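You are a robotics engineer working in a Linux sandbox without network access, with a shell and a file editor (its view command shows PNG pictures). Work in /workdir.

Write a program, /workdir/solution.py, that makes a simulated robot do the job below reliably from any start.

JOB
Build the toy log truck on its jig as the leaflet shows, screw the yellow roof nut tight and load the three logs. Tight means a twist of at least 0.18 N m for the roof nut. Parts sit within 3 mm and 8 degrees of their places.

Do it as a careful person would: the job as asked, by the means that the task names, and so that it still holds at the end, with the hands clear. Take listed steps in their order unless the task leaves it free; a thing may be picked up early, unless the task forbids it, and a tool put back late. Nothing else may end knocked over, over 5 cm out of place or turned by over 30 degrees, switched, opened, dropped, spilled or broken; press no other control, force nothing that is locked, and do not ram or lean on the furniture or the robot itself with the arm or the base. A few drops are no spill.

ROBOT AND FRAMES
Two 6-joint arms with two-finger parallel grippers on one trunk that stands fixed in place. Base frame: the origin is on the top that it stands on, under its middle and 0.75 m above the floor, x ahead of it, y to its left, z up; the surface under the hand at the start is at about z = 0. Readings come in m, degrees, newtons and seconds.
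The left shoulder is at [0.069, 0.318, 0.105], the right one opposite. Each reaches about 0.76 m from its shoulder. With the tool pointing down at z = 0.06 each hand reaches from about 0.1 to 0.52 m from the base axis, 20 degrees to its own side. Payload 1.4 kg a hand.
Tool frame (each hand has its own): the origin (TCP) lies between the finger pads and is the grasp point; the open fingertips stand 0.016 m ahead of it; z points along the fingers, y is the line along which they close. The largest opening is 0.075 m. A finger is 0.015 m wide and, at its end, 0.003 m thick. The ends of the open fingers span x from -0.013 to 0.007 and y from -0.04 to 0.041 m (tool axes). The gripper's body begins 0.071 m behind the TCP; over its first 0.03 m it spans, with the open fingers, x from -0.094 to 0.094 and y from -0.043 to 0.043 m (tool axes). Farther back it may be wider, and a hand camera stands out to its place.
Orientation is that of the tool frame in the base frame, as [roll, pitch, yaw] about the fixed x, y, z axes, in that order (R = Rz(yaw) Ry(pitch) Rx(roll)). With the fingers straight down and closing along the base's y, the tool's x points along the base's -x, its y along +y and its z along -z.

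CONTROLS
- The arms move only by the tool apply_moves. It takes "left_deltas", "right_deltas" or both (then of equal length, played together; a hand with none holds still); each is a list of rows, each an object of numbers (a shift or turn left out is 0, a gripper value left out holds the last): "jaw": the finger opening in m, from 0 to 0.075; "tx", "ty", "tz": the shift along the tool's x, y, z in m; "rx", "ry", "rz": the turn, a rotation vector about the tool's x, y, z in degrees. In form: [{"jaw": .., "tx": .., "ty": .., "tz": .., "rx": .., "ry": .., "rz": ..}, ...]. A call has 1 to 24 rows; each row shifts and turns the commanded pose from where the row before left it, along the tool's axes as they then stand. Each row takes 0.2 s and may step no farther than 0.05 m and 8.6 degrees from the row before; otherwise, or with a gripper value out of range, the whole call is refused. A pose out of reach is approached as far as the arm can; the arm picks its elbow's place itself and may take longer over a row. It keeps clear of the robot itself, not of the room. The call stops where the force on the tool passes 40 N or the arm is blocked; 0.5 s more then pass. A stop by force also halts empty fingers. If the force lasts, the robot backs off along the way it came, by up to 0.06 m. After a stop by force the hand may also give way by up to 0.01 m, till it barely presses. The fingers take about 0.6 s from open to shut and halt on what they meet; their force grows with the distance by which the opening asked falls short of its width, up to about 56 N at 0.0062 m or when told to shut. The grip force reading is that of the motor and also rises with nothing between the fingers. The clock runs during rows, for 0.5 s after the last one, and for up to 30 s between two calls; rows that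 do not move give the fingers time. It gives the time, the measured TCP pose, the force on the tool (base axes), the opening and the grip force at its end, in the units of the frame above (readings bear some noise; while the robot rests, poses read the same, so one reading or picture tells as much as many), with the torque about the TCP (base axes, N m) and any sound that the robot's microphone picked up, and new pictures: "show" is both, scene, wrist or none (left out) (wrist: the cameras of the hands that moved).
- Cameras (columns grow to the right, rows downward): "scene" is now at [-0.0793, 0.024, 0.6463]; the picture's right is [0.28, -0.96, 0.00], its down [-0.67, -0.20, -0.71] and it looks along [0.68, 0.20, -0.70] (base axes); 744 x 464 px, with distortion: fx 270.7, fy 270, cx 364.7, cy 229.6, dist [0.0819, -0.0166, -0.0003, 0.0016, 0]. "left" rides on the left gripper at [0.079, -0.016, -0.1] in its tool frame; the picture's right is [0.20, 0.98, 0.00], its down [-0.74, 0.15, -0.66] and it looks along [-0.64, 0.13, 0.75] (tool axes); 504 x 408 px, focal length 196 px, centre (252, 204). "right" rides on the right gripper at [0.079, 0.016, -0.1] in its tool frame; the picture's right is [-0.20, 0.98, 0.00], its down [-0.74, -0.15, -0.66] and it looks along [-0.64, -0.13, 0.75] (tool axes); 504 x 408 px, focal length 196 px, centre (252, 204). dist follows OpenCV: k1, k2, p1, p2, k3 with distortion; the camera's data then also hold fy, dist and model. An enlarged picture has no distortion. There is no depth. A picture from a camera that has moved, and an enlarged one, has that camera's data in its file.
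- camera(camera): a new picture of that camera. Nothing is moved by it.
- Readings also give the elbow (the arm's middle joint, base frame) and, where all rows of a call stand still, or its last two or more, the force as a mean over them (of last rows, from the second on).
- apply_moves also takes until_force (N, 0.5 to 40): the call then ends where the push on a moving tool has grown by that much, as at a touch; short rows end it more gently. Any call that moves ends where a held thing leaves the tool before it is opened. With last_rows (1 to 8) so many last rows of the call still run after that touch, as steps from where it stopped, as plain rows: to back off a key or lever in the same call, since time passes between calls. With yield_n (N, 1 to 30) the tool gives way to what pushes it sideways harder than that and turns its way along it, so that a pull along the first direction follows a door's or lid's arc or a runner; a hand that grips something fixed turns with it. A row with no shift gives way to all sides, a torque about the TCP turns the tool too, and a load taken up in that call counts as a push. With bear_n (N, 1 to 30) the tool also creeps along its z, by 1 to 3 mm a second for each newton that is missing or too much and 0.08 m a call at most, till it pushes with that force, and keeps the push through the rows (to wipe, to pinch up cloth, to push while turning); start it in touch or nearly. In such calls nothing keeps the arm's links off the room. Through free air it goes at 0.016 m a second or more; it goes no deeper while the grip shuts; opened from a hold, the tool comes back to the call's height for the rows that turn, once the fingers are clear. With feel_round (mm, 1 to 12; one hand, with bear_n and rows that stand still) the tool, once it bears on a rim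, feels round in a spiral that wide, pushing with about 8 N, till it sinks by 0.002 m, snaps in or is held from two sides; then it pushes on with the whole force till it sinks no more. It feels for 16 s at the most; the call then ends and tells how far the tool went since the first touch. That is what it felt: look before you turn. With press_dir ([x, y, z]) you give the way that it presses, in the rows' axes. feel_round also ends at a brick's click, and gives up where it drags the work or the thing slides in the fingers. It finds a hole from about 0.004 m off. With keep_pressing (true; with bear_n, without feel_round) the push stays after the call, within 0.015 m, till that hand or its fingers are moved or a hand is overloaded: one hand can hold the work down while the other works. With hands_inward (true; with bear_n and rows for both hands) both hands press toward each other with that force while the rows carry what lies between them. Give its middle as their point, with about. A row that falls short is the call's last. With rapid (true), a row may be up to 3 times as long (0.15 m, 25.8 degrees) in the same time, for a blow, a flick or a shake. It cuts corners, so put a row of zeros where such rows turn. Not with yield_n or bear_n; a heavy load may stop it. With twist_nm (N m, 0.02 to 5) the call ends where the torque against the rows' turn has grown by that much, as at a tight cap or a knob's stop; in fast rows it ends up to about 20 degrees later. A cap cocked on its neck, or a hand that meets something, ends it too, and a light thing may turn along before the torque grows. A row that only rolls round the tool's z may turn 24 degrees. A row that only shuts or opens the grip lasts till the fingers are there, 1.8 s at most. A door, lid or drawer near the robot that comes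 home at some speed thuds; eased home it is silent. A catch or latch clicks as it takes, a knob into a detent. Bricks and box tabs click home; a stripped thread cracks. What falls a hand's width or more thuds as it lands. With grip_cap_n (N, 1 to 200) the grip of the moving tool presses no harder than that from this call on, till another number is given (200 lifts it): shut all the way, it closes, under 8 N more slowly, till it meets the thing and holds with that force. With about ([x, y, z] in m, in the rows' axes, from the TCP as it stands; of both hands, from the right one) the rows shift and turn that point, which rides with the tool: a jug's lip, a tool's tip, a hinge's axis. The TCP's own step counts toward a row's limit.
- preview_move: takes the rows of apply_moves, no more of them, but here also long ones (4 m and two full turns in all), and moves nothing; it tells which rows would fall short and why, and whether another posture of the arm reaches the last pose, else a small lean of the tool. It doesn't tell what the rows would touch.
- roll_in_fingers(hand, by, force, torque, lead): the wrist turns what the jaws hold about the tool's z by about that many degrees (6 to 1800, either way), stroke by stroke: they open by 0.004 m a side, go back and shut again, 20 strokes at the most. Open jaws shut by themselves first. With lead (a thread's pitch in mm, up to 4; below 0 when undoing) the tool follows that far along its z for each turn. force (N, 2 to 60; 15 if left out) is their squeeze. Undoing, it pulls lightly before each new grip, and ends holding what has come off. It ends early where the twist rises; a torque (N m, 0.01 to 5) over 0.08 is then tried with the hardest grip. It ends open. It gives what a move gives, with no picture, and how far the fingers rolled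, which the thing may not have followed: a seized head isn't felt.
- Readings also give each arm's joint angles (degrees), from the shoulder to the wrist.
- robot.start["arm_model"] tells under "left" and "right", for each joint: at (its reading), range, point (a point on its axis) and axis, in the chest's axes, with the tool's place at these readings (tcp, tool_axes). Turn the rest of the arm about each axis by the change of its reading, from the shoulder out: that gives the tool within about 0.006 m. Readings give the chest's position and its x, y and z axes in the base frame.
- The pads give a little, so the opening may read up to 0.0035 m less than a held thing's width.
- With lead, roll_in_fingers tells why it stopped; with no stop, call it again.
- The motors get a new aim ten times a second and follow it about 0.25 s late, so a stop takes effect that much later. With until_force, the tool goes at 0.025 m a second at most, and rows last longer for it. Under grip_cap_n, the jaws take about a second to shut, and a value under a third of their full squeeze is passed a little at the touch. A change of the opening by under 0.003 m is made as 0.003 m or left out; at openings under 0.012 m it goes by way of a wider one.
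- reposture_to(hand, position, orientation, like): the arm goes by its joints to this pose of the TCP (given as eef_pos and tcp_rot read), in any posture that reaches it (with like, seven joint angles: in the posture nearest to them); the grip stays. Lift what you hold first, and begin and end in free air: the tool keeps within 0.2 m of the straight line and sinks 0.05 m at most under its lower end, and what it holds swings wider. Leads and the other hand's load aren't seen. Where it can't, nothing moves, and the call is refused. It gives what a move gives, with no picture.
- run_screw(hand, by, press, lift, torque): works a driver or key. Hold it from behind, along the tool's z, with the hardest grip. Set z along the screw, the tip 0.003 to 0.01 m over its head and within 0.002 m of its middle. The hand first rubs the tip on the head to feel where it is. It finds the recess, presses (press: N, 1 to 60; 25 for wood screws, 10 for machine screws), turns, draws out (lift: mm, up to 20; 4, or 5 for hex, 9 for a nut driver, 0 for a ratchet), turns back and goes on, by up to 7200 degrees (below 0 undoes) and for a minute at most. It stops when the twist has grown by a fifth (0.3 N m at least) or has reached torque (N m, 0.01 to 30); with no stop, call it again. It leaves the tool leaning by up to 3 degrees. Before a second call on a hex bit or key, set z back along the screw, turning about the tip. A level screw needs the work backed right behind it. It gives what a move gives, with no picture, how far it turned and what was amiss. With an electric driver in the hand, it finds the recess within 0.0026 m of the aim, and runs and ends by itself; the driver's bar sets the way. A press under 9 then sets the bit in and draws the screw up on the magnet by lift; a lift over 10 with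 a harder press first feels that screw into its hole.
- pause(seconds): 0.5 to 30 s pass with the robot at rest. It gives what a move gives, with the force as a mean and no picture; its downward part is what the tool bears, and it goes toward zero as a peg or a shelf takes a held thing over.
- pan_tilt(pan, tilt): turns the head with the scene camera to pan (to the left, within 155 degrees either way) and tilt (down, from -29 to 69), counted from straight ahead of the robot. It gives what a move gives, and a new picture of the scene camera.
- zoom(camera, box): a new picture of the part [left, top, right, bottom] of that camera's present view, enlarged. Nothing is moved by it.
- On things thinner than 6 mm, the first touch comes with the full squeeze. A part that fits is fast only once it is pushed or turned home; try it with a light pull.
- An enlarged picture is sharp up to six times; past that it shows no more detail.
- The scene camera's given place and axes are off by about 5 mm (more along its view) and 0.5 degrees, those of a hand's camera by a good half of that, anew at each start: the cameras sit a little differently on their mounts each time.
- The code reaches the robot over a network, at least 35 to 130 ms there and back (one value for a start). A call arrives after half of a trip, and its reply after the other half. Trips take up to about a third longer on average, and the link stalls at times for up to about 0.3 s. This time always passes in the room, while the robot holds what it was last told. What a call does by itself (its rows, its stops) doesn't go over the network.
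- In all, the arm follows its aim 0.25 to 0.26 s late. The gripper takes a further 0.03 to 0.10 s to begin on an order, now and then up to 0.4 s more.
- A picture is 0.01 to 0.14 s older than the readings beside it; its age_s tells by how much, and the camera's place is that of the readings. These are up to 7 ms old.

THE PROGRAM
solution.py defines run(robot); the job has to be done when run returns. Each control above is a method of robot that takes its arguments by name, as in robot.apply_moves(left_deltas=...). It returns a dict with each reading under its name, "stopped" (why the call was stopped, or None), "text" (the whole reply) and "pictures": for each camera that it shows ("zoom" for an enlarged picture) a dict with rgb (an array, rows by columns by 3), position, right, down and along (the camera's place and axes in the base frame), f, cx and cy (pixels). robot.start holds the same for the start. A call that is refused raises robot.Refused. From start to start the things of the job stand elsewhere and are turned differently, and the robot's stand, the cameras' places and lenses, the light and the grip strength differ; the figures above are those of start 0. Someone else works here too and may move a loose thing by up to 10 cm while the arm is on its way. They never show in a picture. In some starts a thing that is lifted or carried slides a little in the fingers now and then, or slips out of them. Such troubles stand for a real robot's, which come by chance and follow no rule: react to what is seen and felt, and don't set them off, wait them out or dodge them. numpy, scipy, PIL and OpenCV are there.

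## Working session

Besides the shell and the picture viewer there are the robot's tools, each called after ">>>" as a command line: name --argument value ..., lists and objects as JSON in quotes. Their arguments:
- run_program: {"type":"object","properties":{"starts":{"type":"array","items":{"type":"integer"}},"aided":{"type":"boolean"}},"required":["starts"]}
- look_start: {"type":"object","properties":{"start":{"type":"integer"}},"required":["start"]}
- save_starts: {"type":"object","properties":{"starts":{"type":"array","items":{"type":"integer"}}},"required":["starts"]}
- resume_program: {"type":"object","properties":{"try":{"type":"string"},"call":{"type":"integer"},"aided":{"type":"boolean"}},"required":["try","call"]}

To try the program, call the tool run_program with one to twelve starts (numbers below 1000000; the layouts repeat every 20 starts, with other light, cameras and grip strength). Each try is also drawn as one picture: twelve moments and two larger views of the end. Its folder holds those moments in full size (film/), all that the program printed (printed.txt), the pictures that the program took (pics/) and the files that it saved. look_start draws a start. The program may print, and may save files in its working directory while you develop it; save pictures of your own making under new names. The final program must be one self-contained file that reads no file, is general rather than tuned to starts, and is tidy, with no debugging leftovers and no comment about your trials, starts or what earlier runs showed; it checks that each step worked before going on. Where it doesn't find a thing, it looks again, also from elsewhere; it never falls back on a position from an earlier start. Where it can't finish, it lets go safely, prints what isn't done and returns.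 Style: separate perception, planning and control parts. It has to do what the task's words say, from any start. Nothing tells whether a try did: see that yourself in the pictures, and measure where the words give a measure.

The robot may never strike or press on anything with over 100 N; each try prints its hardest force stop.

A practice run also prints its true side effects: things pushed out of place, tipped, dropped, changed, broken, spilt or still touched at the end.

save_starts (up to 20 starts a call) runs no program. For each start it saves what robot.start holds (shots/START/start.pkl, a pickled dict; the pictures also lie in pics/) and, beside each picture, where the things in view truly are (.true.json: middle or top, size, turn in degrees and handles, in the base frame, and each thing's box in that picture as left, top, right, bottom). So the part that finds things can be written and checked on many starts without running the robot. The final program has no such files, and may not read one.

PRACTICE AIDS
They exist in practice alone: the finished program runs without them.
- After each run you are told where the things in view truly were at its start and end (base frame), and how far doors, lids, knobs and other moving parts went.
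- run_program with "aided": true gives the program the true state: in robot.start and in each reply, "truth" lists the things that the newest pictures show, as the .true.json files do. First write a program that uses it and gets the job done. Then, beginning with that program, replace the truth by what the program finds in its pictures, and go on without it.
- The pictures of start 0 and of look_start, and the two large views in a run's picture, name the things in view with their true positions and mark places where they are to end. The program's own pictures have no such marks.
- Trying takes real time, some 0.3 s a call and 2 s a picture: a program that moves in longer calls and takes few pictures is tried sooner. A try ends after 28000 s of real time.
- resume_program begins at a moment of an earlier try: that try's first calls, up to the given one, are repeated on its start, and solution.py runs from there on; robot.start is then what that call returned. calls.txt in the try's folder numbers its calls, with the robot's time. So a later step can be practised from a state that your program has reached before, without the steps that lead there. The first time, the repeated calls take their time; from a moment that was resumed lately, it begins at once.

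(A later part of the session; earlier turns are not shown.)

```bash
cd /workdir; cat src/g_belief.py src/h_eyes.py
```

```text
# ======================================================================================================
# Perception: one Kalman filter over the cameras, the arm's errors and the poses of all things
# ======================================================================================================

class Node:
    """An uncertain pose in its parent's frame, or in the base frame if it has no parent."""

    def __init__(self, pose, parent=None):
        self.pose, self.parent, self.span = pose, parent, None

    def world(self):
        return self.pose if self.parent is None else self.parent.world() @ self.pose

    def twists(self):
        """What each of the node's unknowns does to its pose, as a step about the base's origin."""
        axes = np.eye(3) if self.parent is None else self.parent.world()[:3, :3]
        return carry(-self.world()[:3, 3]) @ block_diag(axes, axes)

    def correct(self, step):
        self.pose = nudged(self.pose, step)


class Thing(Node):
    def __init__(self, kind, pose, parent=None):
        super().__init__(pose, parent)
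        self.kind, self.shape, self.missed = kind, kind.shape, False

    def middle(self):
        return transform(self.world(), self.shape.middle)

    def surroundings(self, margin=8 * MM):
        return transform(self.world(), corners(self.shape.middle, np.ptp(self.shape.points, axis=0) / 2 + margin))


class Hand(Node):
    """The true tool pose.

    The arm's stand is somewhat off its place, and each joint is off its reading by a fixed offset, by sag and by
    some wandering play.
    """
    STAND = spread((14, 6, 4), (0.3, 0.8, 0.1))
    OFFSET, SAG = np.array([1.0, 1.0, 1.5, 3.5, 3.0, 3.0]) * DEG, np.full(6, 4 * DEG)
    PLAY = np.array([0.35, 0.3, 0.3, 0.4, 0.4, 0.4]) * DEG

    def __init__(self, kinematics, reading):
        super().__init__(reading)
        self.kinematics, self.joints = kinematics, kinematics.inverse(reading)
        self.stand, self.errors = Node(np.eye(4)), np.zeros(18)

    def effect(self, joints):
        points, axes = self.kinematics.screws(joints)
        weight = transform(self.kinematics.forward(joints), (-0.03, 0, -0.1))
        return np.hstack([np.eye(6), np.diag(np.sum(axes * np.cross(weight - points, -Z), 1)), np.eye(6)])

    def true_joints(self, joints):
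        return joints + self.effect(joints) @ self.errors

    def twists(self):
        points, axes = self.kinematics.screws(self.true_joints(self.joints))
        points, axes = transform(self.stand.pose, points), axes @ self.stand.pose[:3, :3].T
        return np.hstack([self.stand.twists(), np.vstack([np.cross(points, axes).T, axes.T]) @ self.effect(self.joints)])

    def correct(self, step):
        self.stand.correct(step[:6])
        self.errors += step[6:]
        self.pose = self.pose_at(self.joints)

    def pose_at(self, joints):
        """Where the tool truly is when the joints read so."""
        return self.stand.pose @ self.kinematics.forward(self.true_joints(joints))

    def joints_for(self, poses):
        """What the joints must read for the tool to truly be at a pose, or at a stack of poses."""
        joints = self.kinematics.inverse(inverse(self.stand.pose) @ poses)
        return joints - self.effect(joints if joints.ndim == 1 else self.joints) @ self.errors

    def limbs(self, pose):
        """The (shape, pose) of the arm's limbs, from the foot out, with the tool at a pose."""
        links = self.kinematics.links(self.kinematics.inverse(inverse(self.stand.pose) @ pose))
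        return [(shape, self.stand.pose @ link) for shape, link in zip(self.kinematics.limbs, links)]


class Belief:
    def __init__(self):
        self.nodes, self.covariance = [], np.zeros((0, 0))

    def add(self, node, covariance):
        node.span = slice(len(self.covariance), len(self.covariance) + len(covariance))
        self.nodes.append(node)
        self.covariance = block_diag(self.covariance, covariance)
        return node

    def reset(self, node, pose, parent, covariance):
        node.pose, node.parent = pose, parent
        self.covariance[node.span, :] = self.covariance[:, node.span] = 0
        self.covariance[node.span, node.span] = covariance

    def loosen(self, node, covariance):
        self.covariance[node.span, node.span] += covariance

    def shake(self, hand, angle):
        """Allows for the joints' giving way under a load."""
        play = slice(hand.span.stop - 6, hand.span.stop)
        self.covariance[play, play] += np.eye(6) * angle ** 2

    def move_hand(self, hand, reading):
        """Takes a new reading; the farther the joints went, the less of their play is still known."""
        joints = hand.kinematics.inverse(reading)
        moved = np.abs(joints - hand.joints)
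        kept = np.exp(-moved / (6 * DEG) - moved.sum() / (60 * DEG) - 0.005)
        play = slice(hand.span.stop - 6, hand.span.stop)
        self.covariance[play, :] *= kept[:, None]
        self.covariance[:, play] *= kept
        self.covariance[play, play] += np.diag(hand.PLAY ** 2 * (1 - kept ** 2))
        hand.joints = joints
        hand.correct(np.r_[np.zeros(18), (kept - 1) * hand.errors[12:]])

    def rates(self, node, viewer):
        """How the unknowns move a node as it is seen from another."""
        rates = np.zeros((6, len(self.covariance)))
        for sign, link in ((1, node), (-1, viewer)):
            while link is not None:
                rates[:, link.span] += sign * link.twists()
                link = link.parent
        return carry(node.world()[:3, 3]) @ rates

    def expect(self, node, viewer):
        rates = self.rates(node, viewer)
        return Fit(node.world(), rates @ self.covariance @ rates.T + spread(0.01, 0.01))

    def absorb(self, node, viewer, fit):
        """Takes in a fit that was made with expect(node, viewer) as its prior."""
        rates, prior = self.rates(node, viewer), self.expect(node, viewer)
        gain = self.covariance @ rates.T @ np.linalg.inv(prior.spread)
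        viewpoint = viewer.world()
        for _ in range(2):
            step = gain @ difference(fit.pose, viewpoint @ inverse(viewer.world()) @ node.world())
            for other in self.nodes:
                other.correct(step[other.span])
        self.covariance -= gain @ (prior.spread - fit.spread) @ gain.T
        self.covariance = (self.covariance + self.covariance.T) / 2


def tool_reading(reply, side="left"):
    return frame(reply[f"{side}_eef_pos"], Rotation.from_euler("xyz", reply[f"{side}_tcp_rot"], degrees=True).as_matrix())


def camera_reading(picture):
    axes = np.column_stack([picture["right"], picture["down"], picture["along"]])
    return frame(picture["position"], Rotation.from_matrix(axes).as_matrix())


class Bench:
    """All that is known: the working hand, the cameras, and the things found so far.

    The hand camera sees a held thing with the same error each time: `semblance` is where it seems to be.
    """

    def __init__(self, start):
        chest = frame(start["chest position"], np.transpose(start["chest axes"]))
        self.kinematics = Kinematics(start["arm_model"]["left"], chest)
        self.idle_hand = hand_shape(0.075), tool_reading(start, "right")
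        self.mount = inverse(tool_reading(start)) @ camera_reading(start["pictures"]["left"])
        self.belief = Belief()
        self.hand = self.belief.add(Hand(self.kinematics, tool_reading(start)),
                                    block_diag(Hand.STAND, np.diag(np.r_[Hand.OFFSET, Hand.SAG, Hand.PLAY] ** 2)))
        self.cameras = {"left": self.belief.add(Node(self.mount, self.hand), spread(3, 0.35)),
                        "scene": self.belief.add(Node(camera_reading(start["pictures"]["scene"])), spread(5, 0.5))}
        self.semblance = self.belief.add(Node(np.eye(4)), spread(0, 0))
        self.opening = start["left_width"]
        self.things, self.shunned, self.chocks = [], [], []

    def add(self, kind, pose, covariance, parent=None):
        self.things.append(self.belief.add(Thing(kind, pose, parent), covariance))
        return self.things[-1]

    def put_in_hand(self, thing, pose, covariance):
        """Takes a thing to be held at a pose in the tool frame; the covariance is that of a step about the TCP."""
        self.belief.reset(thing, pose, self.hand, carry(pose[:3, 3]) @ covariance @ carry(pose[:3, 3]).T)
        eye = transform(inverse(pose), self.mount[:3, 3])
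        self.belief.reset(self.semblance, np.eye(4), thing, model_error(thing.shape.probes, eye, 0.12 * MM, np.zeros(3)))

    def forget(self, thing):
        self.things.remove(thing)

    def all(self, kind):
        return [thing for thing in self.things if thing.kind is kind]

    def one(self, kind):
        return next(iter(self.all(kind)), None)

    def loose(self, kind):
        return [thing for thing in self.all(kind) if thing.parent is None]

    def held(self):
        return next((thing for thing in self.things if thing.parent is self.hand), None)

    def bodies(self, *without):
        return [(thing.shape, thing.world()) for thing in self.things if thing not in without]

    def obstacles(self, without):
        return self.bodies(without, self.one(MAT)) + [self.idle_hand, (TRUNK, np.eye(4))]

    def ground(self):
        return [(TABLE, np.eye(4))] + [(mat.shape, mat.pose) for mat in self.all(MAT)]

    def own_limbs(self, hand_pose):
        """The working arm's foot and upper arm, with the hand at a pose."""
        return self.hand.limbs(hand_pose)[:2]

    def seat_pose(self, seat):
        return self.one(seat.base).world() @ seat.pose

    def robot_screens(self, camera):
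        """The robot's own parts that can come into a camera's view."""
        hand = hand_shape(round(self.opening, 3), camera == "scene"), self.hand.pose
        return [hand, *self.hand.limbs(self.hand.pose)] if camera == "scene" else [hand]

    def level(self, point):
        """The height of the mat or the table under a point."""
        local = transform(inverse(self.one(MAT).pose), point)
        return MAT_TOP * MM if np.all(np.abs(local[:2]) < np.array(MAT_SIZE) * MM / 2) else 0.0


# ======================================================================================================
# Perception: taking pictures and keeping the bench up to date with them
# ======================================================================================================

CONFIRMED, CONVINCING = 0.42, 0.65
SLIPPED = spread((4, 0.6, 4), (1.5, 7, 1.5))
PUSHED = spread((4, 4, 2), (1.5, 1.5, 4))


class Eyes:
    def __init__(self, robot, bench):
        self.robot, self.bench, self.belief = robot, bench, bench.belief
        self.lenses = {camera: robot.start["pictures"][camera] for camera in bench.cameras}
        self.mat_colours = {}

    def zoom_box(self, camera, points):
        """The part of the camera's whole picture that holds the points."""
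        lens = self.lenses[camera]
        size = np.array(lens["rgb"].shape[1::-1])
        if points is None:
            return [0, 0, *size.tolist()]
        local = transform(inverse(self.bench.cameras[camera].world()), points)
        local[:, 2] = np.maximum(local[:, 2], 0.6 * np.linalg.norm(local[:, :2], axis=1))
        matrix = np.array([[lens["f"], 0, lens["cx"]], [0, lens.get("fy", lens["f"]), lens["cy"]], [0, 0, 1]])
        pixels = cv2.projectPoints(local, np.zeros(3), np.zeros(3), matrix, np.float64(lens.get("dist", np.zeros(5))))[0]
        low, high = np.clip(pixels.min((0, 1)), 0, size), np.clip(pixels.max((0, 1)), 0, size)
        half = size / 2 * np.clip(((high - low) / size).max(), 1 / 6 if camera == "scene" else 1 / 3.5, 1)
        middle = np.clip((low + high) / 2, half, size - half)
        return [int(value) for value in np.r_[middle - half, middle + half]]

    def picture(self, camera, points=None):
        """A new view in balanced colours, enlarged to the points if any are given."""
        bench = self.bench
        picture = self.robot.zoom(camera=camera, box=self.zoom_box(camera, points))["pictures"]["zoom"]
        if camera == "left":
            self.belief.move_hand(bench.hand, camera_reading(picture) @ inverse(bench.mount))
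        view, mat = View.of(picture, bench.cameras[camera].world(), camera), bench.one(MAT)
        colour = mat and mat_colour(view, mat.pose, self.screens(camera, mat))
        if colour is not None:
            self.mat_colours[camera] = colour
        return view.balanced(self.mat_colours.get(camera, MAT_COLOUR))

    def screens(self, camera, thing=None):
        return self.bench.bodies(thing, self.bench.one(MAT)) + self.bench.robot_screens(camera)

    def aim_head(self, point):
        scene = self.bench.cameras["scene"]
        sight = point - scene.pose[:3, 3]
        tilt = np.clip(np.arctan2(-sight[2], np.hypot(*sight[:2])) / DEG, -29, 69)
        picture = self.robot.pan_tilt(pan=float(np.arctan2(sight[1], sight[0]) / DEG), tilt=float(tilt))["pictures"]["scene"]
        pose = camera_reading(picture) @ inverse(camera_reading(self.lenses["scene"])) @ scene.pose
        self.lenses["scene"] = picture
        self.belief.reset(scene, pose, None, spread(5, 0.5))

    def sight(self, view, thing):
        """Measures a thing in a view."""
        viewer = self.bench.cameras[view.camera]
        seen = self.bench.semblance if thing.parent is viewer.parent is self.bench.hand else thing
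        view.pose = viewer.world()
        fit = align(view, thing.shape, self.belief.expect(seen, viewer), self.screens(view.camera, thing))
        if fit.support > CONFIRMED:
            self.belief.absorb(seen, viewer, fit)
            thing.missed = False
        elif fit.count > 40 and fit.support < 0.25:
            thing.missed = True
        view.pose = viewer.world()
        return fit

    def watch(self, thing, views, *others):
        """Measures a loose or held thing, which may have jumped, in views that were taken together: its fits."""
        bench, held = self.bench, thing.parent is self.bench.hand
        fits = [self.study(view, [*others, thing], 5 if len(views) == 1 else 3)[thing] for view in views]
        for view in views:
            view.pose = bench.cameras[view.camera].world()
        axes = block_diag(*[bench.hand.pose[:3, :3]] * 2) @ carry(thing.pose[:3, 3])
        prior = self.belief.expect(thing, bench.cameras[views[0].camera])
        prior.spread += axes @ SLIPPED @ axes.T if held else PUSHED
        pose = better_pose(thing.shape, prior, [(view, self.screens(view.camera, thing)) for view in views])
        if pose is None:
            return fits
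        if held:
            bench.put_in_hand(thing, inverse(bench.hand.pose) @ pose, SLIPPED / 9)
        else:
            self.belief.reset(thing, pose, None, PUSHED / 4)
        return [self.sight(view, thing) for view in views]

    def locate_hand(self, view):
        """Fits all resting things as one body, since one alone could be taken for its like: whether they were found."""
        bench, belief, whole = self.bench, self.belief, Shape()
        mat, viewer, held = bench.one(MAT), bench.cameras["left"], bench.held()
        for thing in bench.things:
            if thing is not held and thing.kind not in (JIG, LEAFLET):
                whole.include(thing.shape, inverse(mat.pose) @ thing.world())
        screens = bench.robot_screens("left") + ([(held.shape, held.world())] if held else [])
        before = belief.covariance.copy()
        for doubt in (0, 1.5 * DEG, 3 * DEG):
            belief.shake(bench.hand, doubt)
            prior = belief.expect(mat, viewer)
            fit = align(view, whole, prior, screens)
            if fit.support > CONFIRMED:
                fit.spread = np.linalg.inv(np.linalg.inv(prior.spread) + np.linalg.inv(fit.spread + spread(2, 0.4)))
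                belief.absorb(mat, viewer, fit)
                view.pose = viewer.world()
                return True
        belief.covariance = before
        return False

    def look(self, camera, points=None, watched=(), landmarks=5):
        """Takes a picture and measures the watched things and the most prominent others: their fits."""
        return self.study(self.picture(camera, points), watched, landmarks)

    def take_bearings(self):
        """Finds where the hand truly is from a wide view of the bench: the view, or None if that fails."""
        view = self.picture("left")
        if not self.locate_hand(view):
            return None
        self.study(view, landmarks=9)
        return view

    def study(self, view, watched=(), landmarks=5):
        prominence = {}
        for thing in self.bench.things:
            if thing.kind not in (JIG, LEAFLET) and not thing.missed:
                pixels, depths = view.project(transform(thing.world(), thing.shape.probes[::4]))
                prominence[thing] = np.sum((view.contains(pixels) & (depths > 0)) / depths ** 2) / (1 + 9 * (thing.kind is MAT))
        others = sorted((thing for thing in prominence if prominence[thing] and thing not in watched), key=prominence.get)
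        things = sorted([*others[::-1][:landmarks], *watched], key=lambda thing: -prominence.get(thing, 0))
        return {thing: self.sight(view, thing) for thing in things}

    def calibrate_mount(self):
        """Finds where the hand camera sits from the outline of the empty fingers."""
        bench, camera = self.bench, self.bench.cameras["left"]
        shape = finger_shape(bench.opening)
        view = self.picture("left", transform(bench.hand.pose, shape.points))
        fit = align(view, shape, self.belief.expect(bench.hand, camera), ())
        if fit.support > CONFIRMED:
            self.belief.absorb(bench.hand, camera, fit)
        return fit.support > CONFIRMED

    def find_mat(self):
        """Finds the mat and turns the head to it."""
        for _ in range(2):
            found = find_mat(self.picture("scene"))
            if found is None:
                return False
            self.aim_head(found[0][:3, 3])
        self.mat_colours["scene"] = found[1]
        self.bench.add(MAT, found[0], spread((8, 8, 0.1), (0.02, 0.02, 1.5)))
        self.look("scene")
        return True

    def find_leaflet(self):
        """Looks for the leaflet behind the mat."""
        view, mat = self.picture("scene"), self.bench.one(MAT)
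        places = [mat.pose @ frame((MAT_SIZE[0] * MM / 2 + 0.03, y, 0)) for y in np.arange(-0.4, 0.45, 0.1)]
        priors = [Fit(pose, spread((20, 35, 0.3), (0.2, 0.2, 2))) for pose in places]
        best = max((align(view, LEAFLET.shape, prior, self.screens("scene")) for prior in priors), key=lambda fit: fit.support)
        if best.support > CONFIRMED:
            self.bench.add(LEAFLET, best.pose, spread(3, 0.5))

    def candidates(self, view, kind, any_way):
        """(score, fit, prior covariance) for each place in a view where a thing may lie: level, or in `any_way`."""
        bench, screens = self.bench, self.screens(view.camera)
        rim = Shape().solid(block(*np.outer(np.add(MAT_SIZE, 40), (-0.5, 0.5)), (0, 40)), "mat")
        zone = view.silhouette(rim.solids, bench.one(MAT).pose) | (view.camera == "left" or kind.paint not in ("wood", "pine"))

        def rated(fit, covariance, rarity):
            whole = view.contains(view.project(transform(fit.pose, kind.shape.points))[0]).mean()
            painted = min(paint_cover(view, kind, fit.pose) / 0.6, 1)
            near = np.linalg.norm(fit.pose[:3, 3] - bench.kinematics.base) < 0.8
            return fit.support * near * whole * painted * fit.count / (fit.count + 3) - rarity, fit, covariance

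        found, supports = [], bench.bodies() + bench.ground()[:1]
        for rest in kind.rests:
            fits = detect(view, kind, rest, bench.level, zone, screens)
            found += [rated(fit, RESTING, rest.rarity) for fit in fits]
            for fit in sorted(fits, key=lambda fit: -fit.support)[:2 * any_way]:
                found.append(rated(*propped_up(view, kind.shape, fit.pose, supports, screens), rest.rarity + 0.1))
        return found

    def is_free(self, kind, pose):
        """Whether a thing at this pose would lie neither in another nor in the place of one of its kind."""
        others = [thing for thing in self.bench.things if thing.kind is not MAT and (kind, thing.kind) != (STAKE, RACK)]
        middle = transform(pose, kind.shape.middle)
        return (gap(kind.shape, pose, [(thing.shape, thing.world()) for thing in others]) > -3 * MM
                and all(np.linalg.norm(thing.middle() - middle) > 7 * MM for thing in others if thing.kind is kind))

    def adopt(self, views, kind, least_score, any_way=False):
        """Adds the best-looking things of a kind to the bench, as far as some are missing."""
        bench, viewer = self.bench, self.bench.cameras[views[0].camera]
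        found = [(*candidate, view) for view in views for candidate in self.candidates(view, kind, any_way)]
        for score, fit, covariance, view in sorted(found, key=lambda item: -item[0]):
            if score > least_score and len(bench.all(kind)) < kind.count and self.is_free(kind, fit.pose):
                thing = bench.add(kind, fit.pose, covariance)
                if kind is CHASSIS:
                    bench.add(JIG, np.eye(4), spread(1, 0.5), thing)
                fit = refine(view, kind.shape, self.belief.expect(thing, viewer), fit.pose, self.screens(view.camera, thing))
                self.belief.absorb(thing, viewer, fit)

    def examine(self, camera, thing):
        """Looks closely at a loose thing: whether it lies as was thought, as far as it shows.

        It is turned round if it fits better so; if it fits poorly, a better fit nearby takes its place.
        """
        bench = self.bench
        view = self.picture(camera, thing.surroundings(15 * MM))
        fit, = self.watch(thing, [view])
        turned_round = Fit(turned_about(thing.world(), thing.middle(), Z * np.pi), PUSHED)
        if refine(view, thing.shape, turned_round, turned_round.pose, self.screens(camera, thing)).support > fit.support + 0.05:
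            self.belief.reset(thing, turned_round.pose, None, PUSHED)
            fit = self.sight(view, thing)
        if fit.count < 30 or fit.support > CONVINCING:
            return True
        bench.forget(thing)
        known = len(bench.things)
        self.adopt([view], thing.kind, max(fit.support + 0.05, CONFIRMED), any_way=True)
        if len(bench.things) == known and fit.support > CONFIRMED:
            bench.things.append(thing)
        return thing in bench.things

    def survey(self, kinds, least_score=0.5):
        """Searches the mat and its surroundings, through the scene camera, for missing things of these kinds."""
        mat = self.bench.one(MAT)
        views = [self.picture("scene", transform(mat.pose, corners((0, y, 0.02), (0.23, 0.2, 0.02))))
                 for y in np.linspace(-0.33, 0.33, 4)]
        for view in views:
            self.study(view)
        for kind in kinds:
            for view in views:
                view.pose = self.bench.cameras["scene"].world()
            if len(self.bench.all(kind)) < kind.count:
                self.adopt(views, kind, least_score)
```

```bash
cd /workdir; cat src/c_edges.py src/j_arm.py
```

```text
# ======================================================================================================
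# Perception: pictures, and fitting shapes to their edges
# ======================================================================================================

def tones(colours):
    logs = np.log(colours + 10)
    return np.stack([logs.mean(-1), logs[..., 0] - logs[..., 1], logs[..., 1] - logs[..., 2]], -1)


def likeness(shades, ranges):
    """How well tones agree with the ranges of paints, from 0 to 1."""
    excess = np.maximum(np.maximum(ranges[..., 0] - shades, shades - ranges[..., 1]), 0)
    return np.exp(-0.5 * np.sum((excess / np.float32([0.15, 0.04, 0.05])) ** 2, -1))


PAINT_RANGES = np.float32(list(PAINTS.values()))
MAP_BORDER = 50


class View:
    """A picture without distortion, in balanced colours, with its camera's name and pose."""

    def __init__(self, rgb, focal, centre, pose, camera=None):
        self.rgb, self.focal, self.centre, self.pose, self.camera = rgb, focal, centre, pose, camera
        self.size = np.array(rgb.shape[1::-1])
        self.smooth = cv2.GaussianBlur(rgb, (0, 0), 0.7)
        self._paint_maps = {}

    @classmethod
    def of(cls, picture, pose, camera):
        return cls(np.float32(picture["rgb"]), picture["f"], np.array([picture["cx"], picture["cy"]]) - 0.5, pose, camera)

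    def balanced(self, mat_colour):
        """The view with the mat at MAT_COLOUR; what is burnt out stays white."""
        gains = np.float32(MAT_COLOUR / mat_colour)
        burnt = np.clip((self.rgb.min(2, keepdims=True) - 200) / 45, 0, 1)
        return View(self.rgb * (gains + burnt * (gains.max() - gains)), self.focal, self.centre, self.pose, self.camera)

    def reduced(self, factor):
        if factor < 1.2:
            return self
        rgb = cv2.resize(self.rgb, None, fx=1 / factor, fy=1 / factor, interpolation=cv2.INTER_AREA)
        return View(rgb, self.focal / factor, (self.centre + 0.5) / factor - 0.5, self.pose)

    @cached_property
    def tones(self):
        return tones(self.smooth)

    def paint_map(self, paint):
        if paint not in self._paint_maps:
            self._paint_maps[paint] = np.pad(likeness(self.tones, PAINT_RANGES[paint]), MAP_BORDER)
        return self._paint_maps[paint]

    @cached_property
    def edge_maps(self):
        """How much each pixel lies on an edge, for eight directions of the edge's normal."""
        dx, dy = (cv2.Sobel(self.smooth, cv2.CV_32F, *order) / 4 for order in ((1, 0), (0, 1)))
        level = (np.linalg.norm(self.smooth, axis=2) + 60) ** 2
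        xx, yy, xy = (np.einsum("vuc,vuc->vu", a, b) / level for a, b in ((dx, dx), (dy, dy), (dx, dy)))
        maps = []
        for angle in np.arange(8) * np.pi / 8:
            c, s = np.float32([np.cos(angle), np.sin(angle)])
            energy = np.maximum((c * c - 2 * s * s) * xx + (s * s - 2 * c * c) * yy + 6 * c * s * xy, 0)
            maps.append(np.pad(cv2.GaussianBlur(energy / (energy + np.float32(0.01)), (0, 0), 1.0), MAP_BORDER))
        return np.array(maps)

    def scale(self, point):
        """Pixels to a metre at a point."""
        return self.focal / max(self.project(point)[1], 0.03)

    def pixel_rates(self, points, directions, origin):
        """How the points' pixels move along the directions, for a step of the points about an origin."""
        local = transform(inverse(self.pose), points)
        depth = local[:, 2:]
        rates = np.c_[directions, -np.sum(directions * local[:, :2], 1) / depth[:, 0]] * self.focal / depth
        rates = rates @ self.pose[:3, :3].T
        return np.c_[rates, np.cross(points - origin, rates)]

    def project(self, points):
        """Pixels and depths of points."""
        local = transform(inverse(self.pose), points)
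        depth = np.maximum(local[..., 2], 5 * MM)
        return self.centre + self.focal * local[..., :2] / depth[..., None], local[..., 2]

    def ray(self, pixels):
        flat = (np.asarray(pixels) - self.centre) / self.focal
        return np.concatenate([flat, np.ones_like(flat[..., :1])], -1) @ self.pose[:3, :3].T

    def on_level(self, pixels, height):
        """Where the pixels' rays meet a level plane."""
        rays = self.ray(pixels)
        return self.pose[:3, 3] + rays * ((height - self.pose[2, 3]) / rays[..., 2:])

    def contains(self, pixels, margin=2):
        return np.all((pixels >= margin) & (pixels <= self.size - 1 - margin), -1)

    def silhouette(self, solids, pose):
        """The mask of the pixels that the solids cover."""
        mask = np.zeros(self.size[::-1], np.uint8)
        for solid in solids:
            cv2.fillConvexPoly(mask, cv2.convexHull(np.int32(self.project(transform(pose, solid.points))[0])), 1)
        return mask

    def read(self, pixels):
        flat = np.float32(pixels).reshape(len(pixels), -1, 2)
        values = cv2.remap(self.smooth, flat, None, cv2.INTER_LINEAR, borderMode=cv2.BORDER_REPLICATE)
        return values.reshape(pixels.shape[:-1] + (3,))


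@dataclass
class Samples:
    """Points on the visible edges of a shape, in the shape's frame."""
    points: np.ndarray
    tangents: np.ndarray
    inward: np.ndarray
    outline: np.ndarray
    paints: np.ndarray

    def __len__(self):
        return len(self.points)

    def select(self, keep):
        return Samples(*(value[keep] for value in vars(self).values()))

    def in_picture(self, view, pose):
        """Pixels, and the edges' normals in the picture, which point into the shape at its outline."""
        pixels = view.project(transform(pose, self.points))[0]
        along = unit(view.project(transform(pose, self.points + 0.2 * MM * self.tangents))[0] - pixels)
        inner = view.project(transform(pose, self.points + 0.2 * MM * self.inward))[0] - pixels
        normals = np.c_[-along[:, 1], along[:, 0]]
        return pixels, normals * np.where(np.sum(normals * inner, 1) < 0, -1, 1)[:, None]


def sample_edges(view, shape, pose, screens=(), spacing=4.0, most=200):
    """Evenly spread points on the edges that show; `screens` are other (shape, pose) that may hide them."""
    eye = transform(inverse(pose), view.pose[:3, 3])
    start, end = shape.points[shape.pairs[:, 0]], shape.points[shape.pairs[:, 1]]
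    facing = np.einsum("eki,ei->ek", shape.normals, unit(eye - (start + end) / 2))
    outline = (facing[:, 0] > 0) != (facing[:, 1] > 0)
    shown = outline | (~shape.rounded & (facing.min(1) > 0.1))
    first, first_depth = view.project(transform(pose, start))
    last, last_depth = view.project(transform(pose, end))
    shown &= (np.minimum(first_depth, last_depth) > 10 * MM)
    shown &= np.all(np.maximum(first, last) > 0, 1) & np.all(np.minimum(first, last) < view.size, 1)
    lengths = np.linalg.norm(last - first, axis=1) * shown
    ends = np.cumsum(lengths)
    spacing = max(spacing, ends[-1] / (4 * most))
    places = np.arange(spacing / 2, ends[-1], spacing)
    edge = np.searchsorted(ends, places)
    share = 1 - (ends[edge] - places) / lengths[edge]
    share = share * first_depth[edge] / (share * first_depth[edge] + (1 - share) * last_depth[edge])
    points = start[edge] + share[:, None] * (end - start)[edge]
    samples = Samples(points, unit(end - start)[edge], -shape.normals[edge].sum(1), outline[edge], shape.paints[edge])
    samples = samples.select(view.contains(view.project(transform(pose, points))[0]))
    if len(samples) > 2 * most:
        samples = samples.select(np.linspace(0, len(samples) - 1, 2 * most).astype(int))
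    samples = samples.select(~shape.hides(samples.points, eye))
    for screen, screen_pose in screens:
        change = inverse(screen_pose) @ pose
        samples = samples.select(~screen.hides(transform(change, samples.points), transform(change, eye)))
    return samples


def match_edges(view, samples, pixels, normals, slack):
    """For each sample, the offset along its normal to the likeliest edge, and that edge's quality from 0 to 1."""
    reach = int(np.ceil(2.5 * slack.max())) + 1
    line = pixels[:, None] + np.arange(-reach - 3, reach + 4)[:, None] * normals[:, None]
    along = np.c_[normals[:, 1], -normals[:, 0]][:, None]
    colours = sum(view.read(line + side * along) for side in (-1.5, 0, 1.5)) / 3
    slope = np.linalg.norm(colours[:, 3:-1] - colours[:, 1:-3], axis=2) * view.contains(line[:, 2:-2], 1)
    before, here, after = slope[:, :-2], slope[:, 1:-1], slope[:, 2:]
    peak = (here >= before) & (here > after)
    offsets = np.arange(-reach, reach + 1) + peak * (before - after) / 2 / np.minimum(before - 2 * here + after, -1e-6)
    energy = (here / (np.linalg.norm(colours[:, 3:-3], axis=2) + 60)) ** 2
    painted = likeness(tones(colours), PAINT_RANGES[samples.paints][:, None])
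    inside, outside = np.maximum(painted[:, 5:-1], painted[:, 6:]), np.maximum(painted[:, 1:-5], painted[:, :-6])
    painted = np.where(samples.outline[:, None], inside, np.maximum(inside, outside))
    quality = peak * energy / (energy + 0.002) * (0.1 + 0.9 * painted) * np.exp(-0.5 * (offsets / slack[:, None]) ** 2)
    best = np.arange(len(pixels)), quality.argmax(1)
    return offsets[best], quality[best]


@dataclass
class Fit:
    """A pose with its covariance; support is the share of the `count` edge samples that the picture confirms."""
    pose: np.ndarray
    spread: np.ndarray
    support: float = 0.0
    count: int = 0


def model_error(points, eye, flaw, origin):
    """What no number of samples removes: the covariance of a pose due to small flaws of the model."""
    middle = points.mean(0)
    extent = max(np.sqrt(np.mean(np.sum((points - middle) ** 2, 1))), 3 * MM)
    error = np.diag([flaw ** 2] * 3 + [(flaw / extent) ** 2] * 3)
    error[:3, :3] += np.outer(middle - eye, middle - eye) * (1.5 * flaw / extent) ** 2
    return carry(origin - middle) @ error @ carry(origin - middle).T


def refine(view, shape, prior, start, screens):
    """Draws a shape from `start` onto the picture's edges, weighing them against the prior fit."""
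    pose, known, covariance = start, np.linalg.inv(prior.spread), prior.spread
    for stage, most_slack in enumerate((3.5, 2.5, 1.6, 1.0, 0.5)):
        if stage in (0, 2):
            samples = sample_edges(view, shape, pose, screens)
        if len(samples) < 10:
            return Fit(prior.pose, prior.spread)
        points = transform(pose, samples.points)
        pixels, normals = samples.in_picture(view, pose)
        rates = view.pixel_rates(points, normals, pose[:3, 3])
        doubt = np.sqrt(np.einsum("ni,ij,nj->n", rates, prior.spread, rates))
        scale = view.scale(points.mean(0))
        least, flaw = np.hypot(0.9, shape.roughness * scale), np.hypot(0.12 * MM, 0.2 / scale)
        offsets, quality = match_edges(view, samples, pixels, normals, np.hypot(least, np.minimum(doubt, most_slack)))
        weighted = rates.T * quality ** 2 / least ** 2
        discount = np.linalg.inv(np.eye(6) + weighted @ rates @ model_error(points, view.pose[:3, 3], flaw, pose[:3, 3]))
        covariance = np.linalg.inv(known + discount @ weighted @ rates)
        pose = nudged(pose, covariance @ (discount @ weighted @ offsets + known @ difference(prior.pose, pose)))
    return Fit(pose, (covariance + covariance.T) / 2, float(quality.mean()), len(samples))


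def slide(view, shape, pose, covariance, reach, screens=()):
    """Slides the shape's drawing over the picture by up to `reach` pixels: the best (score, pose)."""
    samples = sample_edges(view, shape, pose, screens, most=60)
    if len(samples) < 10:
        return 0.0, pose
    pixels, normals = samples.in_picture(view, pose)
    direction = np.round(np.arctan2(normals[:, 1], normals[:, 0]) * 8 / np.pi).astype(int) % 8
    reach = int(min(reach, MAP_BORDER - 4))
    window = (2 * reach + 1,) * 2
    spots, inner = (np.round(pixels + depth * normals).astype(int) + MAP_BORDER - reach for depth in (0, 2.5))
    votes = sliding_window_view(view.edge_maps, window, (1, 2))[direction, spots[:, 1], spots[:, 0]]
    for paint in np.unique(samples.paints):
        own = (samples.paints == paint) & samples.outline
        votes[own] *= 0.1 + 0.9 * sliding_window_view(view.paint_map(paint), window)[inner[own, 1], inner[own, 0]]
    scores = (votes * np.where(samples.outline, 1, 0.5)[:, None, None]).sum(0) / (len(samples) + 5)
    anchor = samples.points.mean(0)
    goal = view.project(transform(pose, anchor))[0] + np.unravel_index(scores.argmax(), scores.shape)[::-1] - reach
    for _ in range(3):
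        point = transform(pose, anchor)
        rates = view.pixel_rates(np.array([point, point]), np.eye(2), pose[:3, 3])
        miss = np.linalg.solve(rates @ covariance @ rates.T + 0.25 * np.eye(2), goal - view.project(point)[0])
        pose = nudged(pose, covariance @ rates.T @ miss)
    return float(scores.max()), pose


def best_fit(view, shape, prior, starts, screens):
    fits = [refine(view, shape, prior, start, screens) for start in starts]
    return max(fits, key=lambda fit: fit.support * fit.count / (fit.count + 10) - 0.004 * surprise(fit, prior))


def surprise(fit, prior):
    step = difference(fit.pose, prior.pose)
    return step @ np.linalg.solve(prior.spread, step)


def align(view, shape, prior, screens):
    """The shape's pose in a view, searched as widely as the prior's covariance asks."""
    samples = sample_edges(view, shape, prior.pose, screens, most=60)
    if len(samples) < 10:
        return Fit(prior.pose, prior.spread)
    points = transform(prior.pose, samples.points)
    rates = np.array([view.pixel_rates(points, np.tile(way, (len(points), 1)), prior.pose[:3, 3]) for way in np.eye(2)])
    common = rates.mean(1)
    shift, warp = (np.sqrt(np.mean(np.einsum("...i,ij,...j->...", part, prior.spread, part)))
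                   for part in (common, rates - common[:, None]))
    starts = [prior.pose]
    if max(shift, warp) > 2:
        factor = np.clip(max(warp / 3, shift / 12), 1, 4)
        coarse = view.reduced(factor)
        gain = prior.spread @ common.T @ np.linalg.inv(common @ prior.spread @ common.T)
        steps = np.random.default_rng(0).multivariate_normal(np.zeros(6), 1.5 * prior.spread, int(min(warp * 6, 40)))
        guesses = [prior.pose] + [nudged(prior.pose, step - gain @ common @ step) for step in steps]
        found = [slide(coarse, shape, guess, prior.spread, 3 * shift / factor + 2, screens) for guess in guesses]
        starts += [pose for _, pose in sorted(found, key=lambda item: -item[0])[:3]]
        if coarse is not view:
            starts = [refine(coarse, shape, prior, start, screens).pose for start in starts]
    return best_fit(view, shape, prior, starts, screens)


def better_pose(shape, prior, sights):
    """A pose within a wide prior that some (view, screens), taken together, bear out clearly better than its own."""
    slack = spread(0.4, 0.4)

    def evidence(pose):
        fits = [refine(view, shape, Fit(pose, slack), pose, screens) for view, screens in sights]
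        return sum((fit.support - 0.35) * fit.count for fit in fits), sum(fit.count for fit in fits)

    best, (least, count) = None, evidence(prior.pose)
    least += 0.04 * count + 0.8 * count ** 0.5
    for first in range(len(sights)) if least < 0.5 * count else ():
        fit = prior
        for view, screens in sights[first:] + sights[:first]:
            fit = align(view, shape, Fit(fit.pose, fit.spread + slack / 4), screens)
        if (score := evidence(fit.pose)[0]) > max(least, 0.1 * count):
            best, least = fit.pose, score
    return best


# ======================================================================================================
# Control: the working arm
# ======================================================================================================

class Arm:
    """Brings the true hand to poses. `aim` is the commanded pose, which the soft joints trail by droop and friction."""
    FRICTION = 0.17 * DEG

    def __init__(self, robot, bench):
        self.robot, self.bench, self.hand, self.kinematics = robot, bench, bench.hand, bench.kinematics
        self.reply, self.aim, self.droop = robot.start, tool_reading(robot.start), np.zeros(6)

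    def _note(self, reply):
        self.reply, self.bench.opening = reply, reply["left_width"]
        self.bench.belief.move_hand(self.hand, tool_reading(reply))

    def _rows(self, aims, smooth):
        """Rows that pass through the aims; if `smooth`, those that one row can span are skipped."""
        def span(aim):
            length, angle = distance(aim, last)
            return max(length / 0.035, angle / (8.4 * DEG))

        rows, last = [], self.aim
        for aim, following in zip(aims, [*aims[1:], None]):
            if smooth and following is not None and span(following) < 1:
                continue
            count = int(span(aim)) + 1
            step = difference(aim, last) / count
            for _ in range(count):
                local = step.reshape(2, 3) @ last[:3, :3]
                rows.append(dict(zip(("tx", "ty", "tz", "rx", "ry", "rz"), np.r_[local[0], local[1] / DEG].tolist())))
                last = nudged(last, step)
        return rows + [{}]

    def _play(self, joint_aims, smooth, **options):
        """Commands the joints through a series of angles. Any stop but one by a twist that was asked for is a mishap."""
        if self.kinematics.margin(joint_aims).min() < -5 * DEG:
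            raise Mishap("a pose is out of reach")
        aims = [self.kinematics.forward(joints) for joints in joint_aims]
        rows = self._rows(aims, smooth)
        for first in range(0, len(rows), 24):
            self._note(self.robot.apply_moves(left_deltas=rows[first:first + 24], **options))
            if self.reply["stopped"] or "out of reach" in self.reply["text"]:
                self.aim = tool_reading(self.reply)
                reason = self.reply["stopped"] or "out of reach"
                if "torque" in reason:
                    return
                if "left the tool" in reason and self.bench.held():
                    self.bench.held().missed = True
                raise Mishap(f"the arm was stopped ({reason})")
        self.aim = aims[-1]

    def follow(self, poses, free=True, smooth=True, **options):
        """Moves through true hand poses in one go, learning the droop if in free air: the step still missing."""
        joints = np.array([self.hand.joints, *(self.hand.joints_for(pose) for pose in poses)])
        aims = joints[1:] + self.droop
        aims[-1] += self.FRICTION * np.tanh((joints[-1] - joints[-2]) / (0.2 * DEG))
        self._play(aims, smooth, **options)
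        if free:
            if np.abs(joints[-1] - self.hand.joints).max() > 6 * DEG:
                self.aim = tool_reading(self.reply)
                raise Mishap("the arm did not get where it was sent")
            trust = min(0.25 + np.abs(joints[-1] - joints[0]).max() / (30 * DEG), 0.75)
            self.droop += trust * np.clip(joints[-1] - self.hand.joints, -DEG / 2, DEG / 2)
        return difference(poses[-1], self.hand.pose)

    def settle(self, pose, tolerance=0.8 * MM, tries=3):
        """Corrects in free air until the hand is at a pose."""
        for _ in range(tries):
            length, angle = distance(pose, self.hand.pose)
            if length < tolerance and angle < 0.5 * DEG:
                break
            self.follow([pose])

    def lower(self, pose, stride, give):
        """Comes straight down onto a pose in strides, till the hand stays back by more than `give`: the lag."""
        drop, lag = self.hand.pose[2, 3] - pose[2, 3], 0.0
        for height in np.linspace(drop, 0, max(int(drop / stride), 0) + 2)[1:]:
            lag = -self.follow([raised(pose, height)], free=False)[2]
            if lag > give:
                return lag + height
        return lag

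    def wiggle(self, pose, sway):
        """Comes down onto a pose while circling and twisting a little, which eases a part over the bevel of its hole."""
        poses, start = [], difference(self.hand.pose, pose)
        for share in np.linspace(0, 1, 24)[1:]:
            phase, size = 6 * np.pi * share, sway * min(1, 6 * share, 6 * (1 - share))
            circling = np.array([np.cos(phase), np.sin(phase), 0, 0, 0, 8 * np.sin(phase * 2 / 3)])
            poses.append(nudged(pose, start * max(1 - share / 0.7, 0) + size * circling))
        self.follow(poses, free=False, smooth=False)

    def ease(self, pose):
        """Stops pressing: commands a pose at the height that the hand has."""
        self.follow([raised(pose, self.hand.pose[2, 3] - pose[2, 3])], free=False)

    def twist(self):
        """The torque with which the hand turns clockwise, seen from above."""
        return self.reply["left_moment"][2]

    def jaw(self, opening):
        if opening == 0 or abs(opening - self.bench.opening) > 2 * MM:
            self._note(self.robot.apply_moves(left_deltas=[{"jaw": float(opening)}]))
```

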